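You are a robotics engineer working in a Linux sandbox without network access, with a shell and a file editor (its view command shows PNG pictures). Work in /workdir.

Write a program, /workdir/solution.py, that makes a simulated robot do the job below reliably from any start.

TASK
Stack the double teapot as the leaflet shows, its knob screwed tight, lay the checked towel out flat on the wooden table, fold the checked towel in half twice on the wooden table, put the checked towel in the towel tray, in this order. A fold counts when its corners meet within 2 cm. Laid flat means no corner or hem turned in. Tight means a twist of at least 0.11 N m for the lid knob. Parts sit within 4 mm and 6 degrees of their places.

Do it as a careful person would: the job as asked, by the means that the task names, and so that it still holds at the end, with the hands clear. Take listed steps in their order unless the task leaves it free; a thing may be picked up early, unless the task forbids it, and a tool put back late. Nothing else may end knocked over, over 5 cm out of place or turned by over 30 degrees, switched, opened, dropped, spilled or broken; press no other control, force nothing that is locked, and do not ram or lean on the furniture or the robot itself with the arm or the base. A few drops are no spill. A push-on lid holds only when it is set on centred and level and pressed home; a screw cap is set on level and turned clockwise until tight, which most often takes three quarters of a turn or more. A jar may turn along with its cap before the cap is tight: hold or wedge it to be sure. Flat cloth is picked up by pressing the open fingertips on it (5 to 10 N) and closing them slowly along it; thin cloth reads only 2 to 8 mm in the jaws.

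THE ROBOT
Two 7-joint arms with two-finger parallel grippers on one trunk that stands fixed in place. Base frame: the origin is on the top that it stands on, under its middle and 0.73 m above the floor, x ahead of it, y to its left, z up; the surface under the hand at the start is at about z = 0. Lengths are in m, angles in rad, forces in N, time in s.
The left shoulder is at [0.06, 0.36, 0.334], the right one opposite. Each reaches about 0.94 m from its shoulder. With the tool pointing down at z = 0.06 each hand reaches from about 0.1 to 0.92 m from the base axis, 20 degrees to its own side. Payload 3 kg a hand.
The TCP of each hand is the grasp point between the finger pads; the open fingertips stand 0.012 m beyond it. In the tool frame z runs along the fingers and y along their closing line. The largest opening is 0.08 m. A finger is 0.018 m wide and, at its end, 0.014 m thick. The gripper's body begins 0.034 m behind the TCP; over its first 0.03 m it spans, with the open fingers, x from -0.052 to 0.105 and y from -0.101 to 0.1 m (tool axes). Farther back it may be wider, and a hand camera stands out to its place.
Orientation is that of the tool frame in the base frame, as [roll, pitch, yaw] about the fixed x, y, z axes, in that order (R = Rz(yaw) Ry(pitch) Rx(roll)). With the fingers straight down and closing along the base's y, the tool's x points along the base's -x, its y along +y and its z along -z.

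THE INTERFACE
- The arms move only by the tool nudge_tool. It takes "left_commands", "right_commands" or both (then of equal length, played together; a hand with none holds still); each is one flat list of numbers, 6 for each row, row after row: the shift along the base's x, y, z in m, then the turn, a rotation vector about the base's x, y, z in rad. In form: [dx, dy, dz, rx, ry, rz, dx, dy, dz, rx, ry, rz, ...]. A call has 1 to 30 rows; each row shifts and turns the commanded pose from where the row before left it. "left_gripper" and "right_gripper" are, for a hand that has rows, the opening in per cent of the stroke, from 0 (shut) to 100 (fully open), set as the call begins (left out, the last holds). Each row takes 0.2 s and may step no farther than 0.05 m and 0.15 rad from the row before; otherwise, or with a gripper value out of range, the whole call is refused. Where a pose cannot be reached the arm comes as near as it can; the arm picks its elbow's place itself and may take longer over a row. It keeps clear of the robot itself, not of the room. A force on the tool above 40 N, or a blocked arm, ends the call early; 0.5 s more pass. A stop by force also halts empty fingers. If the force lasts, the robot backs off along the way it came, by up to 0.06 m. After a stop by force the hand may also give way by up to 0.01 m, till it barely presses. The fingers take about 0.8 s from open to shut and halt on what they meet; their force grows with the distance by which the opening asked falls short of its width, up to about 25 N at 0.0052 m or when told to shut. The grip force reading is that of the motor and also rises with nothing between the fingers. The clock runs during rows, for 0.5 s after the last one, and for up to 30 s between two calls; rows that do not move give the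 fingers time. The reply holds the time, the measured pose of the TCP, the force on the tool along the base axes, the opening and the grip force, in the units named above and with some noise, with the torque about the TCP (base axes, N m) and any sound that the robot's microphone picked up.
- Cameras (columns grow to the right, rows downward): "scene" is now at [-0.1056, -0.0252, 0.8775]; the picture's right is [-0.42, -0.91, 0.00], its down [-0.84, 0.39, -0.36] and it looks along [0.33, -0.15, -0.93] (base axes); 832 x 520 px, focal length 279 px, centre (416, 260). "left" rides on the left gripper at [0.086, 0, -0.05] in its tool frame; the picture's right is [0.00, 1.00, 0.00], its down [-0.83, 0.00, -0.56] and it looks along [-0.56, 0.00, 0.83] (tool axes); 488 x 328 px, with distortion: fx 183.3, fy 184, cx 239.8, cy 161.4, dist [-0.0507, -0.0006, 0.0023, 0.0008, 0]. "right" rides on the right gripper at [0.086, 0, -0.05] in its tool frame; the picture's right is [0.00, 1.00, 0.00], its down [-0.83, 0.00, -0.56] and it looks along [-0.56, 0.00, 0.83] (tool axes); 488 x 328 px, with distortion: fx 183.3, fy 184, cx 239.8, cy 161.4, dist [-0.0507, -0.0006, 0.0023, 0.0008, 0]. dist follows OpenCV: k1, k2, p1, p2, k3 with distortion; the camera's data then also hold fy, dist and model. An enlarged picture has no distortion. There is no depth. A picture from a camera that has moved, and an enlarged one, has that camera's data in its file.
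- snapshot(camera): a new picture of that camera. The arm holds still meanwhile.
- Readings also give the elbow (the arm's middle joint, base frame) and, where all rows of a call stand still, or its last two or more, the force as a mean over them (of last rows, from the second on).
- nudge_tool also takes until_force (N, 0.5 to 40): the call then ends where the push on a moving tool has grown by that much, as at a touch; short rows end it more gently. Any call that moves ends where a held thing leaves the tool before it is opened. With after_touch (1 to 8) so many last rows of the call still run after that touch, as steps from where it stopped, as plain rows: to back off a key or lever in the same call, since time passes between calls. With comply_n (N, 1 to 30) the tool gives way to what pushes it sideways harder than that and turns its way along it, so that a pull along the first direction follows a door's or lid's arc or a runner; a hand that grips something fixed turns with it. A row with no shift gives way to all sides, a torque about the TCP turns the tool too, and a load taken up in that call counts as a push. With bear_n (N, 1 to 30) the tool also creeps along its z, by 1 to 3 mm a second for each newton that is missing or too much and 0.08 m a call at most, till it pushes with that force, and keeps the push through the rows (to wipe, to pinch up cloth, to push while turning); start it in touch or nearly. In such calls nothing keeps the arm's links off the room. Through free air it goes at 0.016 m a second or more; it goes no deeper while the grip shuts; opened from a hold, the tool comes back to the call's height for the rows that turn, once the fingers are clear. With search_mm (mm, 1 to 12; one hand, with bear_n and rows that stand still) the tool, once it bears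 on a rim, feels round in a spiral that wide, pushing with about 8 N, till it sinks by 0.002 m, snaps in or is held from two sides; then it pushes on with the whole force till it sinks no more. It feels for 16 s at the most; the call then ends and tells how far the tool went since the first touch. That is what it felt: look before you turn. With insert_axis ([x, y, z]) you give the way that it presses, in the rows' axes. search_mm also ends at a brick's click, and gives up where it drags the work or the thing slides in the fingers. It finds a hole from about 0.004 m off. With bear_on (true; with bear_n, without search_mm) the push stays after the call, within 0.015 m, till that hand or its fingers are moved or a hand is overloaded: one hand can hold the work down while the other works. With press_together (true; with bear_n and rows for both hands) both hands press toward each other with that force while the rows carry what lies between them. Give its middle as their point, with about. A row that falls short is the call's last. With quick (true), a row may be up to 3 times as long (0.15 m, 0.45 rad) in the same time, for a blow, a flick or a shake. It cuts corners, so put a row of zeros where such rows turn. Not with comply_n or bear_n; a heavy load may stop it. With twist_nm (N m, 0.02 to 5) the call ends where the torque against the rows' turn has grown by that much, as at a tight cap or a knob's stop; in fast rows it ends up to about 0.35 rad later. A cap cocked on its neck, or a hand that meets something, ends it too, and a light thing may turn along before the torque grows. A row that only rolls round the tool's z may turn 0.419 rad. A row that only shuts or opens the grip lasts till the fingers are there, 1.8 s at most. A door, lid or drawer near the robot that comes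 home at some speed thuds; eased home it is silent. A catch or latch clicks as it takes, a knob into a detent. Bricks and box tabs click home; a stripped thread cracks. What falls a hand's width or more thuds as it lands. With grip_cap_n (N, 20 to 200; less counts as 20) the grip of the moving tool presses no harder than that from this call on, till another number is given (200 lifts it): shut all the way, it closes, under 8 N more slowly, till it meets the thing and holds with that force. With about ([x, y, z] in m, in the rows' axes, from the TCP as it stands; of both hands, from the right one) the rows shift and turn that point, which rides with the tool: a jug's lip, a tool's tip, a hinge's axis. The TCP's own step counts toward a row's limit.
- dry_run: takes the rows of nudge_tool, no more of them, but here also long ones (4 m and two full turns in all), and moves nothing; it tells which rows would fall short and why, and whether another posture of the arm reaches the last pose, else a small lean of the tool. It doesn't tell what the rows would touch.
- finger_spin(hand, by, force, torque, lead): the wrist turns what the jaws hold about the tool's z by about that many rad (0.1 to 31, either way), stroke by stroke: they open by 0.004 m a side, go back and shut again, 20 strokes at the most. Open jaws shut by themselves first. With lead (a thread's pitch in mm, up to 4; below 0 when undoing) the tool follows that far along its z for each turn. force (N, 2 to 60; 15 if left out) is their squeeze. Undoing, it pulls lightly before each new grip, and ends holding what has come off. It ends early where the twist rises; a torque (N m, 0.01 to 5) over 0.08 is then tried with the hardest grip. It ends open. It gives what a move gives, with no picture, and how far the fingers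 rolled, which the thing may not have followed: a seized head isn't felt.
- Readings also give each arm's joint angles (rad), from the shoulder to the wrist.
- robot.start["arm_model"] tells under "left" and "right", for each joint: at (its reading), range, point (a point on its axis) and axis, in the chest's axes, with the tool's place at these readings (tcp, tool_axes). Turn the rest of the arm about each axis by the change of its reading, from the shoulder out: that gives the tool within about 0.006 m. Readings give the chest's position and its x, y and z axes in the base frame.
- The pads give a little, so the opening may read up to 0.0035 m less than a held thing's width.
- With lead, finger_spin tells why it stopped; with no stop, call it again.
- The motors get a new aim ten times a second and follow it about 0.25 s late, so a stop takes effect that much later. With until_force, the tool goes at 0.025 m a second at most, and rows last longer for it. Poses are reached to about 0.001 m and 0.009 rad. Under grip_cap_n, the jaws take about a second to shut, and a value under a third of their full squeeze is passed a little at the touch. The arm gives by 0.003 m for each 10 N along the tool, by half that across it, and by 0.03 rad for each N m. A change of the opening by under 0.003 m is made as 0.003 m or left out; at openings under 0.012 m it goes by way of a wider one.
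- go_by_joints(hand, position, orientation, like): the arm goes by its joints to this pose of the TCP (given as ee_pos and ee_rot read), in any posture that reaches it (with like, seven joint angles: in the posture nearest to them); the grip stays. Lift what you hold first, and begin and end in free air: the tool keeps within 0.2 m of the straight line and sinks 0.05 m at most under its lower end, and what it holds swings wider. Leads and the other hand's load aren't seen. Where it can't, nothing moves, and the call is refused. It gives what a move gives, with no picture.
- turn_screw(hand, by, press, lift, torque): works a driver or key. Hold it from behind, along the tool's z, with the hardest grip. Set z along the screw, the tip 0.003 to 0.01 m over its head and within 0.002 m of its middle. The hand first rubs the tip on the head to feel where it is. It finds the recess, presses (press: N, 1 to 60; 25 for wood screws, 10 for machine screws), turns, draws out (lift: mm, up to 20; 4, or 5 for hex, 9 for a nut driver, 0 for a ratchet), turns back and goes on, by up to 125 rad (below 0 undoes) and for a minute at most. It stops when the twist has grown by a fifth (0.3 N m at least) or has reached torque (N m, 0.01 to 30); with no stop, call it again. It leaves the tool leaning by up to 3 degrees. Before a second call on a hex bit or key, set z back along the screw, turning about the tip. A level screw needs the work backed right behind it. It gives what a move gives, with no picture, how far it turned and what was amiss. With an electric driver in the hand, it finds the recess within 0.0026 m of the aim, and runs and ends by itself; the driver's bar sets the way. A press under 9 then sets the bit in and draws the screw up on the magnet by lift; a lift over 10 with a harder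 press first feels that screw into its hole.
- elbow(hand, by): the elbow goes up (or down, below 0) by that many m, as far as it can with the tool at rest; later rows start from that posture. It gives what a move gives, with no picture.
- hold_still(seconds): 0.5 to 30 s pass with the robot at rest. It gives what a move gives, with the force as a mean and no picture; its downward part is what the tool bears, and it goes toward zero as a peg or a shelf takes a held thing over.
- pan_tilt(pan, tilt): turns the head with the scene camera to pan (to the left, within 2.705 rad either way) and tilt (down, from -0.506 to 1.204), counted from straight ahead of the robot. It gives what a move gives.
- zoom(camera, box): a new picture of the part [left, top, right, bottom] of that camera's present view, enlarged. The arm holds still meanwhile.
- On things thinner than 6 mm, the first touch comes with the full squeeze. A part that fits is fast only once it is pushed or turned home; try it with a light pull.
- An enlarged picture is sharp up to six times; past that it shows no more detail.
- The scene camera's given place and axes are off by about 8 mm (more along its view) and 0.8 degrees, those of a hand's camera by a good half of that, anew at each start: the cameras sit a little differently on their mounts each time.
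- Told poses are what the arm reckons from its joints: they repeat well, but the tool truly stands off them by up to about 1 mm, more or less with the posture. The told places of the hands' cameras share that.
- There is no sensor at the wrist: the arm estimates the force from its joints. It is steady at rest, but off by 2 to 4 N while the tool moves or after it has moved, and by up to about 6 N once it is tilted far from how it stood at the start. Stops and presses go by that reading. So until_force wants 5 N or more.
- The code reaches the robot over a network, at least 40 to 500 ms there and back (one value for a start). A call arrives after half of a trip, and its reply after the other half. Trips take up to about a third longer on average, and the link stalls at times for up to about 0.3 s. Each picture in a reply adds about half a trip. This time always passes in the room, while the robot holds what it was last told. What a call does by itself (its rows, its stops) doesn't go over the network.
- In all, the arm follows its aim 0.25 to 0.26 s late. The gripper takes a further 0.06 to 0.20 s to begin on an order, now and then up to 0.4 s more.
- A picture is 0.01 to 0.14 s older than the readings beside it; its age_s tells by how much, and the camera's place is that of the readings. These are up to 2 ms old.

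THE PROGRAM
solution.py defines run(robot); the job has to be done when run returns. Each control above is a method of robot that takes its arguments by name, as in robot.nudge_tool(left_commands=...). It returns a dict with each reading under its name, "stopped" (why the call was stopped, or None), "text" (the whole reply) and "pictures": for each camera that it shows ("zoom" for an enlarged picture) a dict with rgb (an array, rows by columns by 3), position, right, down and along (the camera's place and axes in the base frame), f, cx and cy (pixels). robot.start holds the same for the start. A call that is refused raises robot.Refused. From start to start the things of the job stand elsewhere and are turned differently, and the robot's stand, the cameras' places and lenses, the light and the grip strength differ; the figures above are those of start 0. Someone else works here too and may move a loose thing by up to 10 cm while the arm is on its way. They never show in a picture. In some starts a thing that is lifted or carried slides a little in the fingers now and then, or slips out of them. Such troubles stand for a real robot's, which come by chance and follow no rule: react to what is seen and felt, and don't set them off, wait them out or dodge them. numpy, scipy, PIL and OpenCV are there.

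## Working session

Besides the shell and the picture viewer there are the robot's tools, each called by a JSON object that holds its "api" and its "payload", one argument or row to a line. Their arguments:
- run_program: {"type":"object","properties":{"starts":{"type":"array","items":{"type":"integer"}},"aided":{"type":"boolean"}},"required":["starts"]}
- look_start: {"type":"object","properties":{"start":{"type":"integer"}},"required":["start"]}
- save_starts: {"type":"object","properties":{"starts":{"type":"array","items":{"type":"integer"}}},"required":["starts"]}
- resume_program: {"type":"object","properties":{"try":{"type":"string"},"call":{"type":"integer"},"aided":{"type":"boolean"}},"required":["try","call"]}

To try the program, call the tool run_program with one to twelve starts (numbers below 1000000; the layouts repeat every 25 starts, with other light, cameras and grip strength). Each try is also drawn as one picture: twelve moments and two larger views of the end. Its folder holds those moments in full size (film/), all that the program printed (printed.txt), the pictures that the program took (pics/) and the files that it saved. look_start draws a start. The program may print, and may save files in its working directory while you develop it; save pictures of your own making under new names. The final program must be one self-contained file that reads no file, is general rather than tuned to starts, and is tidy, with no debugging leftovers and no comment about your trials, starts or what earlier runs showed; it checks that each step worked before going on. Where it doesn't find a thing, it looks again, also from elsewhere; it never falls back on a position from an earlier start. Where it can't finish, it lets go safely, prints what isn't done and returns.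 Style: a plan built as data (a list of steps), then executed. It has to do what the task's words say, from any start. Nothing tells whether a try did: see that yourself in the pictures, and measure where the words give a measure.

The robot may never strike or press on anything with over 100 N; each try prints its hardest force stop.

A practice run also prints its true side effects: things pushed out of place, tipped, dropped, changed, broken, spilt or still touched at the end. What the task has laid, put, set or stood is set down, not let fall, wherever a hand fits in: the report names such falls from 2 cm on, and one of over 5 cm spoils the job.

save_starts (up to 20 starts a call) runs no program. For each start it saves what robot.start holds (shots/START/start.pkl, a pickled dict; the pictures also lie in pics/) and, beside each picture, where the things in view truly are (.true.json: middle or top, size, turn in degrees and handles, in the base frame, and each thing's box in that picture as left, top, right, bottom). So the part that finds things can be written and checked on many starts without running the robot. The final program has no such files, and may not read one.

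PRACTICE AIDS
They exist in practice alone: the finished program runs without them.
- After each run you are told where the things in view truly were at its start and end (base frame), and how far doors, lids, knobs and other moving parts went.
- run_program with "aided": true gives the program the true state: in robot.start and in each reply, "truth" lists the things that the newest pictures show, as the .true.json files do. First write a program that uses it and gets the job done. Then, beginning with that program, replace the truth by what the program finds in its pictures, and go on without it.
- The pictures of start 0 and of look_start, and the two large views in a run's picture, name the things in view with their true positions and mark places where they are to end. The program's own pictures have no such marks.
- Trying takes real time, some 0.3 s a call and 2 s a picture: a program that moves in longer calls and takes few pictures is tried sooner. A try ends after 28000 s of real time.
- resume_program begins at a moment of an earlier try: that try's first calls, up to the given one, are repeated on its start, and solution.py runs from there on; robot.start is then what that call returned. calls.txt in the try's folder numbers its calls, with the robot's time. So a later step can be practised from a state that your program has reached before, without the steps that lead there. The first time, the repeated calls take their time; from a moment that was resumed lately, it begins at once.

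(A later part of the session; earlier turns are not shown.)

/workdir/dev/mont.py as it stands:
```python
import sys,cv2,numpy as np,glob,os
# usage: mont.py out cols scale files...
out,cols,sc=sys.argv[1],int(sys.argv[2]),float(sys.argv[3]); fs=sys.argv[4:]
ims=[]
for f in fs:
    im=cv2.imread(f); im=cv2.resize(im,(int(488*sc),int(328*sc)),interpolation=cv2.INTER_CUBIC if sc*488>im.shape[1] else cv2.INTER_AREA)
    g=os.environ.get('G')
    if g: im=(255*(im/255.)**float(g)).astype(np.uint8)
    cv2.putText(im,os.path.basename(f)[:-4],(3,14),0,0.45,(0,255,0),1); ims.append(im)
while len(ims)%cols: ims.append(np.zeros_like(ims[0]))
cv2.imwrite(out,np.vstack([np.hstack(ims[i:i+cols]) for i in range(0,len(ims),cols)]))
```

```bash
cd /workdir && ./lg 083; f=$(ls runs/083_start0/pics/*.png | tail -n 10); G=0.7 python dev/mont.py pics/m0.png 3 0.9 $(echo "$f" | sed -n '1p;4p;10p')
```

```text
-- 083_start0
179   see 0.0315 [146 204 162 205] mis 6 c3 F2 25 [[-15,-6,7],[3,4,9],[5,-3,5],[7,6,5]] z26
183    down [[0,0,0],[0,0,0],[0,0,0],[0,0,0]] F0 z11.3
184    slid [[0,0,0],[0,0,0],[0,0,0],[0,0,0]] F0 z11.5
186    slid [[0,0,0],[0,0,0],[0,0,0],[0,0,0]] F0 z11.4
187    up [[0,0,0],[0,0,0],[0,0,0],[0,0,0]] F1 z31.1
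188    down [[0,0,0],[0,0,0],[0,0,0],[0,0,0]] F0 z11.2
190    slid [[0,0,0],[0,0,0],[0,0,0],[0,0,0]] F0 z11.3
191    slid [[1,-1,1],[0,0,-1],[0,0,0],[0,0,0]] F0 z11.0
192    up [[0,0,0],[0,0,0],[0,0,0],[0,0,0]] F-1 z30.9
195   see 0.0313 [149 203 163 201] mis 5 c23 F2 25 [[-15,-6,7],[3,4,9],[5,-3,5],[7,6,5]] z26
```

View /workdir/pics/m0.png

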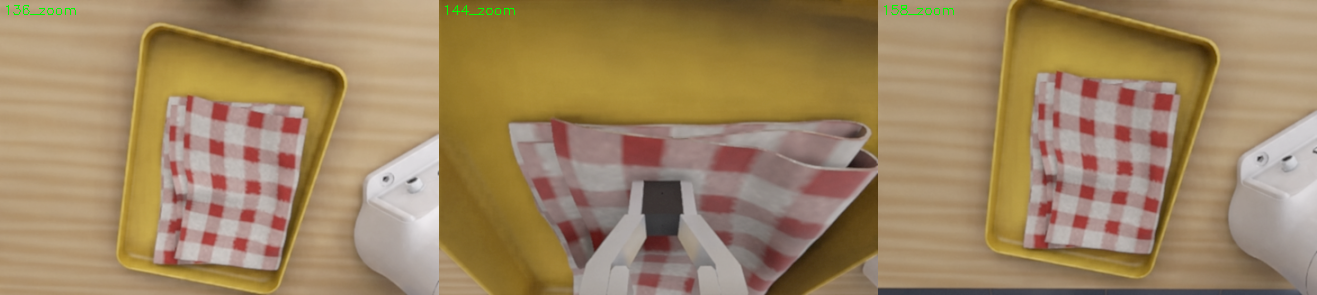

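```bash
cd /workdir; ls; wc -l src/*.py; cat mk mx
```

```text
__pycache__
dev
lg
mk
mx
pics
runs
shots
solution.py
src
start0
tab.txt
   99 src/a_geom.py
  142 src/b_arm.py
  155 src/c_view.py
   90 src/d_shapes.py
  177 src/e_fit.py
   56 src/f_table.py
   85 src/g_scene.py
  162 src/h_survey.py
  179 src/i_grasp.py
  154 src/j_teapot.py
  114 src/k_outline.py
  149 src/l_cloth.py
  196 src/m_towel.py
   56 src/z_plan.py
 1814 total
#!/bin/bash
# mk [extras...]: build solution.py from src (plus development files)
cd /workdir; cat src/[a-z]_*.py "$@" > solution.py; python -m py_compile solution.py
#!/bin/bash
cd /workdir; python dev/gen.py; ./mk dev/x_dbg.py dev/x_state.py dev/x_t.py "$@" dev/x_e.py
```

```bash
cd /workdir; cat src/l_cloth.py src/m_towel.py
```

```text
# ---------------------------------------------------------------- handling cloth

TIPS, PINCH = 0.012, 0.05
CLOTH_GAP = 0.0012
# A scoop: the opening, how much higher the inner fingertip stands, how far the hand sinks after its touch and while it closes.
Scoop = namedtuple("Scoop", "gap step press sink")
END_SCOOP, SPINE_SCOOP = Scoop(0.076, 0.0036, 0.001, 0.0011), Scoop(0.05, 0.0, 0.003, 0.0)


def level(v):
    return unit(at_height(v, 0))


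def leaning(direction, angle):
    return np.sin(angle) * direction - np.cos(angle) * UP


def grip_at(point, camera, lean=0.0):
    """The hand with its fingertips on a point of the table, its camera on the given side and its fingers leaning that way."""
    pointing = leaning(camera, lean)
    return Pose(at_height(point, 0.002) - TIPS * pointing, tool_rot(bearing(camera), pointing))


def workable(scene, arm, grip, points):
    poses = [grip, within_reach(arm, shifted(grip, UP * 0.05))]
    return arm.reaches(grip) and all(scene.room(arm, pose, PINCH, points) > 0.008 for pose in poses)


def persist(action, *arguments, **options):
    """Repeats a move that a jolt of force on the cloth has cut short."""
    for _ in range(2):
        try:
            return action(*arguments, **options)
        except Trouble:
            continue
    return action(*arguments, **options)


def approach(scene, grips, gap=PINCH):
    """Brings the hands over their grips, and checks that the towel still lies there as it was seen."""
    for arm in sorted(grips, key=lambda arm: arm is scene.left):
        scene.travel(arm, within_reach(arm, shifted(grips[arm], UP * 0.05)), gap=gap)
    if scene.right in grips and not scene.outline.still_lies(scene.right, grips[scene.right].p):
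        raise Trouble("the towel is no longer where it was")
    scene.rig.follow({arm: [shifted(grip, UP * 0.025)] for arm, grip in grips.items()})


def press_on(arm, grip, layers=1):
    """Lowers the fingertips till they bear on the cloth."""
    def lower(force):
        drop = arm.pose.p[2] - grip.p[2] + 0.007
        arm.nudge(-UP * drop, int(drop / 0.003) + 1, until_force=force)

    for force in (5, 6, 7):
        persist(lower, force)
        if arm.pose.p[2] < grip.p[2] + 0.002 + 0.002 * layers:
            return
    raise Trouble("the fingers met something above the towel")


def pinch(scene, grips, layers=1, depth=0.001):
    """Presses the open fingertips on the cloth, closes them all at once and checks that each hand has some."""
    for arm, grip in grips.items():
        press_on(arm, grip, layers)
    persist(scene.rig.play, {arm: [np.r_[-UP * depth, 0, 0, 0]] for arm in grips})
    note(grips)
    persist(scene.rig.play, {arm: [np.zeros(6)] for arm in grips}, gap=0)
    scene.rig.play({arm: [np.r_[UP * 0.006, 0, 0, 0]] * 2 for arm in grips})
    check_held(grips)


def scoop_grip(kind, edge, outward, camera, lean=0.0):
    """The hand with one fingertip on the layers and the other, a little lower, on the table just outside their edge."""
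    tilt = kind.step / (kind.gap + 0.014)
    pointing = unit(-UP - tilt * outward + np.tan(lean) * camera)
    height = (kind.gap / 2 + 0.014) * tilt + 0.009 * abs(lean)
    return Pose(at_height(edge - (kind.gap / 2 - 0.008) * outward, height) - TIPS * pointing, tool_rot(bearing(camera), pointing))


def scoop(scene, kind, grips, outward, steps=5):
    """Pins the layers with the inner finger while the outer one sweeps their edge up against it."""
    approach(scene, grips, kind.gap)
    for arm, grip in grips.items():
        press_on(arm, grip, 3)
    persist(scene.rig.play, {arm: [np.r_[-kind.press * UP, 0, 0, 0]] for arm in grips})
    note(grips)
    probe(scene, "pinned")
    row = np.r_[-(outward * kind.gap / 2 + UP * kind.sink) / (2 * steps), 0, 0, 0]
    for gap in np.linspace(kind.gap, 0, steps + 1)[1:]:
        persist(scene.rig.play, {arm: [row] * 2 for arm in grips}, gap=gap)
        probe(scene, "gap %.3f" % gap)
    persist(scene.rig.play, {arm: [np.zeros(6)] for arm in grips})
    scene.rig.play({arm: [np.r_[UP * 0.006, 0, 0, 0]] * 2 for arm in grips})
    check_held(grips)


def check_held(arms):
    if any(arm.gap < CLOTH_GAP for arm in arms):
        raise Trouble("the towel is not between the fingers")


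def let_lie(scene, arms, gap, by=0 * UP):
    """Opens the fingers and lifts them off the cloth."""
    scene.rig.play({arm: [np.r_[by / 2, 0, 0, 0]] * 2 + [np.zeros(6)] for arm in arms}, gap=gap)
    scene.rig.follow({arm: [within_reach(arm, shifted(arm.pose, UP * 0.07))] for arm in arms}, speed=0.1)


def slide(scene, arm, grip, goal, gap=PINCH):
    """Slides the uppermost cloth under the fingertips."""
    scene.travel(arm, shifted(grip, UP * 0.03), gap=gap)
    press_on(arm, grip, 2)
    persist(arm.go, Pose(at_height(goal.p, arm.pose.p[2] - 0.0005), goal.R), speed=0.04)
    arm.go(within_reach(arm, shifted(arm.pose, UP * 0.04)), speed=0.1)


class Hold:
    """The hands that hold the towel, moved as one; way is the level direction in which they will lay it down."""

    def __init__(self, scene, arms, way=None, slack=0.0):
        self.rig, self.middle = scene.rig, np.mean([arm.pose.p for arm in arms], axis=0)
        self.way = np.cross(UP, level(arms[1].pose.p - arms[0].pose.p)) if way is None else way
        frame = inverse(self.frame(self.middle, self.way, 0))
        self.hands = {arm: compose(frame, shifted(arm.pose, slack / 2 * unit(self.middle - arm.pose.p))) for arm in arms}

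    @staticmethod
    def frame(middle, way, lean):
        return Pose(middle, turned(bearing(way)) @ turn([0, rad(lean), 0]))

    def poses(self, middle, way, lean=0):
        """The hands' poses; with a lean, in degrees, their fingers trail behind."""
        return {arm: compose(self.frame(middle, way, lean), own) for arm, own in self.hands.items()}

    def reaches(self, *stop):
        return all(arm.reaches(pose) for arm, pose in self.poses(*stop).items())

    def move(self, *stops, speed=0.12):
        poses = [self.poses(*stop) for stop in stops]
        self.rig.follow({arm: [each[arm] for each in poses] for arm in self.hands}, speed=speed)
        check_held(self.hands)

    def drape(self, end, way, length, leans=(0, 0), drag=0.015, speed=0.08):
        """Lets the hanging cloth touch down, drags its lower end so that it trails, and lays it out behind the hands."""
        top = at_height(end - (length + drag) * way, length + 0.02)
        lean = next((lean for lean in range(leans[0], 70, 10) if self.reaches(top, way, lean)), leans[0])
        self.move((top, way, lean))
        self.move((top + (drag + 0.03) * way - 0.05 * UP, way, lean), (end - 0.02 * way + UP * 0.015, way, leans[1]), speed=speed)
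        self.move((end, way, leans[1]), speed=0.05)


# ---------------------------------------------------------------- the towel

SPLAY = rad(12)


def lane_ends(scene):
    """How far along the table the free lane between the tray and the teapot begins and ends."""
    along = scene.table.along
    last = scene.things[KETTLE].p @ along - KETTLE.radius
    return last - 0.41 if scene.tray is None else (carry(scene.tray, TRAY_RIM) @ along).max(), last


def lane(scene):
    first, last = lane_ends(scene)
    return min((first + last - 0.011) / 2, last - 0.216)


def in_lane(scene, back, height):
    """The point of the lane that is so far back from the table's edge."""
    return lane(scene) * scene.table.along + (scene.table.edge - back) * scene.table.out + UP * height


def look_at_towel(scene, reach=0.25):
    scene.outline = see_towel(scene, reach)
    return scene.outline.quadrangle(scene.table.along)


def is_rectangle(scene, corners, width, depth, slack=0.016):
    return np.abs(sides_of(corners) - [width, depth] * 2).max() < slack and scene.outline.misfit(corners) < 0.022


def hem_grip(scene, side, ends, points):
    """A grip across the hem at its left (0) or right (1) corner, or None if that side's hand cannot work there."""
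    outward, inward = level(ends[side] - ends[1 - side]), np.cross(level(ends[1] - ends[0]), UP)
    options = (grip_at(ends[side] + 0.015 * inward - 0.016 * outward, outward, rad(lean)) for lean in (0, 8, 15, 23, 30))
    return next((grip for grip in options if workable(scene, scene.arms[side], grip, points)), None)


def swing_corner(scene, side, ends, points):
    """Slides one corner of the hem about the other to where its hand can take it; gives the corners' new places."""
    outward, inward = level(ends[side] - ends[1 - side]), np.cross(level(ends[1] - ends[0]), UP)
    pivot = ends[1 - side]

    def swung(pose, angle):
        return Pose(pivot + (pose.p - pivot) @ turned(angle).T, turned(angle) @ pose.R)

    presses = [grip_at(ends[side] + 0.018 * inward - 0.05 * outward, camera, rad(lean)) for lean in (0, -8) for camera in (inward, -inward)]
    presses += [grip_at(ends[side] + 0.05 * inward - 0.04 * outward, outward, rad(lean)) for lean in (15, 23, 30)]
    for angle in sorted(rad(np.arange(-34.5, 35, 3)), key=abs):
        places = [swung(Pose(ends, np.eye(3)), angle - spare * np.sign(angle)).p for spare in (0, rad(4))]
        if all(hem_grip(scene, side, place, points) for place in places):
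            for press in presses:
                if all(workable(scene, scene.right, pose, points) for pose in (press, swung(press, angle))):
                    slide(scene, scene.right, press, swung(press, angle))
                    return places[0]
    raise Trouble("the towel's hem is out of reach")


def take_hem(scene):
    """Takes a short side of the towel by its corners."""
    table, outline, points = scene.table, scene.outline, scene.obstacles()
    hems = [outline.quadrangle(table.along)[[3, 2]]] if outline.area > 0.9 * LONG * SHORT else []
    hems = [ends for ends in hems + outline.hems() if level(ends[1] - ends[0]) @ (table.along - table.out) > 0.4]
    if not hems:
        raise Trouble("no short side of the towel lies open")
    ends = hems[0]
    for _ in range(4):
        grips = [hem_grip(scene, side, ends, points) for side in (0, 1)]
        if None not in grips:
            grips = dict(zip(scene.arms, grips))
            approach(scene, grips)
            return pinch(scene, grips)
        ends = swing_corner(scene, grips.index(None), ends, points)
        look_at_towel(scene)
        ends = np.array([scene.outline.corner_near(end) for end in ends])
    raise Trouble("the towel's hem is out of reach")


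def lay_flat(scene):
    """Hangs the towel from a short side and lays it out toward the table's edge."""
    table = scene.table
    if scene.towel is None:
        scene.towel = in_lane(scene, 0.2, 0)
    if is_rectangle(scene, look_at_towel(scene), SHORT, LONG):
        return
    take_hem(scene)
    hold = Hold(scene, scene.arms, slack=0.002)
    halfway = unit(hold.way + table.out)
    hold.move((in_lane(scene, 0.13, 0.2), halfway), (in_lane(scene, 0.06, 0.41), table.out, 10), speed=0.15)
    hold.drape(in_lane(scene, 0.055, 0.045), table.out, LONG - 0.015, (35, -10), speed=0.12)
    let_lie(scene, scene.arms, 0.07, 0.02 * table.out)
    scene.towel = in_lane(scene, 0.22, 0)
    if not is_rectangle(scene, look_at_towel(scene), SHORT, LONG):
        raise Trouble("the towel does not lie flat")


TUNE = dict(short=0.062, inset=0.019, z=0.026, sweep=(0.016,), room=0.15, off=0.0,
            path=[(-0.02, 0.07, 0), (0.04, 0.07, 0), (0.09, 0.06, -10), (0.15, 0.04, -20)])


def fold_once(scene):
    """Lifts the flat towel by the middles of its long sides and lays it down doubled, its crease toward the table's edge."""
    table, arms = scene.table, scene.arms
    corners = scene.outline.quadrangle(table.along)
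    ends = (corners[:2] + corners[[3, 2]]) / 2 + 0.001 * table.out
    across = level(ends[1] - ends[0])
    grips = {arm: grip_at(end + side * 0.014 * across, -across) for arm, end, side in zip(arms, ends, (1, -1))}
    approach(scene, grips)
    pinch(scene, grips, 1, 0.0015)
    hold = Hold(scene, arms)
    hold.move((at_height(hold.middle, 0.22), hold.way), speed=0.1)
    hold.drape(in_lane(scene, 0.05, 0.025), table.out, LONG / 2, (20, 0), 0.04)
    let_lie(scene, arms, PINCH)
    scene.towel = in_lane(scene, 0.13, 0)
    if not is_rectangle(scene, look_at_towel(scene, 0.19), SHORT + 0.01, LONG / 2, 0.03):
        raise Trouble("the first fold is not neat")


def fold_twice(scene):
    """Takes the doubled towel's end, draws it clear of the teapot and lays it over on the other end."""
    table, arms, left, right = scene.table, scene.arms, scene.left, scene.right
    corners = scene.outline.quadrangle(table.along)
    way, across = level(corners[1] - corners[0]), level(corners[3] - corners[0])
    outward = np.cross(UP, across)
    scoop(scene, END_SCOOP, {left: scoop_grip(END_SCOOP, corners[3] - 0.016 * across, outward, across, -SPLAY),
                             right: scoop_grip(END_SCOOP, corners[0] + 0.016 * across, outward, -across)}, outward)
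    peek(right)
    scene.rig.follow({arm: [Pose(at_height(arm.pose.p, 0.06), grip_at(0 * UP, side * across, -SPLAY).R)] for arm, side in zip(arms, (1, -1))}, speed=0.06)
    hold = Hold(scene, arms, -outward)
    drag = max(corners[1] @ table.along + TUNE["room"] - lane_ends(scene)[1], 0.0)
    start, mirrored = at_height(hold.middle - drag * way, 0.06), 2 * (hold.way @ way) * way - hold.way
    hold.move((start, hold.way), (at_height(start + 0.11 * way, 0.12), way), speed=0.08)
    corner = corner_in_view(right, corners[1] - (drag + 0.005) * way)
    seen(scene, corner)
    aside = np.cross(UP, way)
    end = at_height(corner - TUNE["short"] * way + TUNE["inset"] * aside - hold.poses(0 * UP, mirrored)[right].p, TUNE["z"])
    hold.move((end - 0.03 * way + 0.035 * UP, mirrored), speed=0.08)
    hold.move((end, mirrored), speed=0.04)
    stage(scene, "end")
    scene.rig.play({arm: [np.r_[way * 0.066 / 8, 0, 0, 0]] * 4 for arm in arms}, gap=0.066)
    stage(scene, "open")
    for height in TUNE["sweep"]:
        low = at_height(end, TIPS + height)
        scene.rig.follow({arm: [hold.poses(at_height(low, z) + 0.033 * way, mirrored)[arm] for z in (low[2],)] for arm in arms}, speed=0.05)
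        persist(scene.rig.follow, {arm: [pose] for arm, pose in hold.poses(low + (TUNE["short"] + 0.033 + 0.01) * way, mirrored).items()}, speed=0.05)
        scene.rig.follow({arm: [shifted(arm.pose, 0.02 * UP)] for arm in arms})
        stage(scene, "swept %s" % height)
    let_lie(scene, arms, PINCH)
    scene.towel = at_height(end - 0.02 * way, 0)
    if not is_rectangle(scene, look_at_towel(scene, 0.14), 0.15, 0.2, 0.025):
        raise Trouble("the second fold is not neat")


def put_in_tray(scene):
    """Takes the folded towel by its spine and draws it over the rim into the tray."""
    table, arm = scene.table, scene.right
    corners = scene.outline.quadrangle(table.along)
    across = level(corners[3] - corners[0])
    outward = np.cross(UP, across)
    middle = corners.mean(0) - TUNE["off"] * across
    spine = scene.outline.points[np.abs((scene.outline.points - middle) @ across) < 0.01]
    spine = middle + outward * ((spine - middle) @ outward).max()
    scoop(scene, SPINE_SCOOP, {arm: scoop_grip(SPINE_SCOOP, spine, outward, -across)}, outward)
    stage(scene, "held")
    hold = Hold(scene, [arm], outward)
    way = scene.tray.R[:, 0] * np.sign(scene.tray.R[:, 0] @ outward)
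    rim = scene.tray.p - TRAY_HALF[0] * way - TUNE["off"] * np.cross(way, UP)
    for depth, height in TUNE["path"]:
        hold.move((at_height(rim + depth * way, height), way), speed=0.05)
        stage(scene, "up")
    let_lie(scene, [arm], SPINE_SCOOP.gap)
    stage(scene, "free")
    scene.towel = scene.tray.p
    look_at_towel(scene, 0.17)


def probe(scene, label):
    pass


def seen(scene, corner):
    pass


def stage(scene, label):
    pass


def peek(arm):
    pass


def note(grips):
    pass
```

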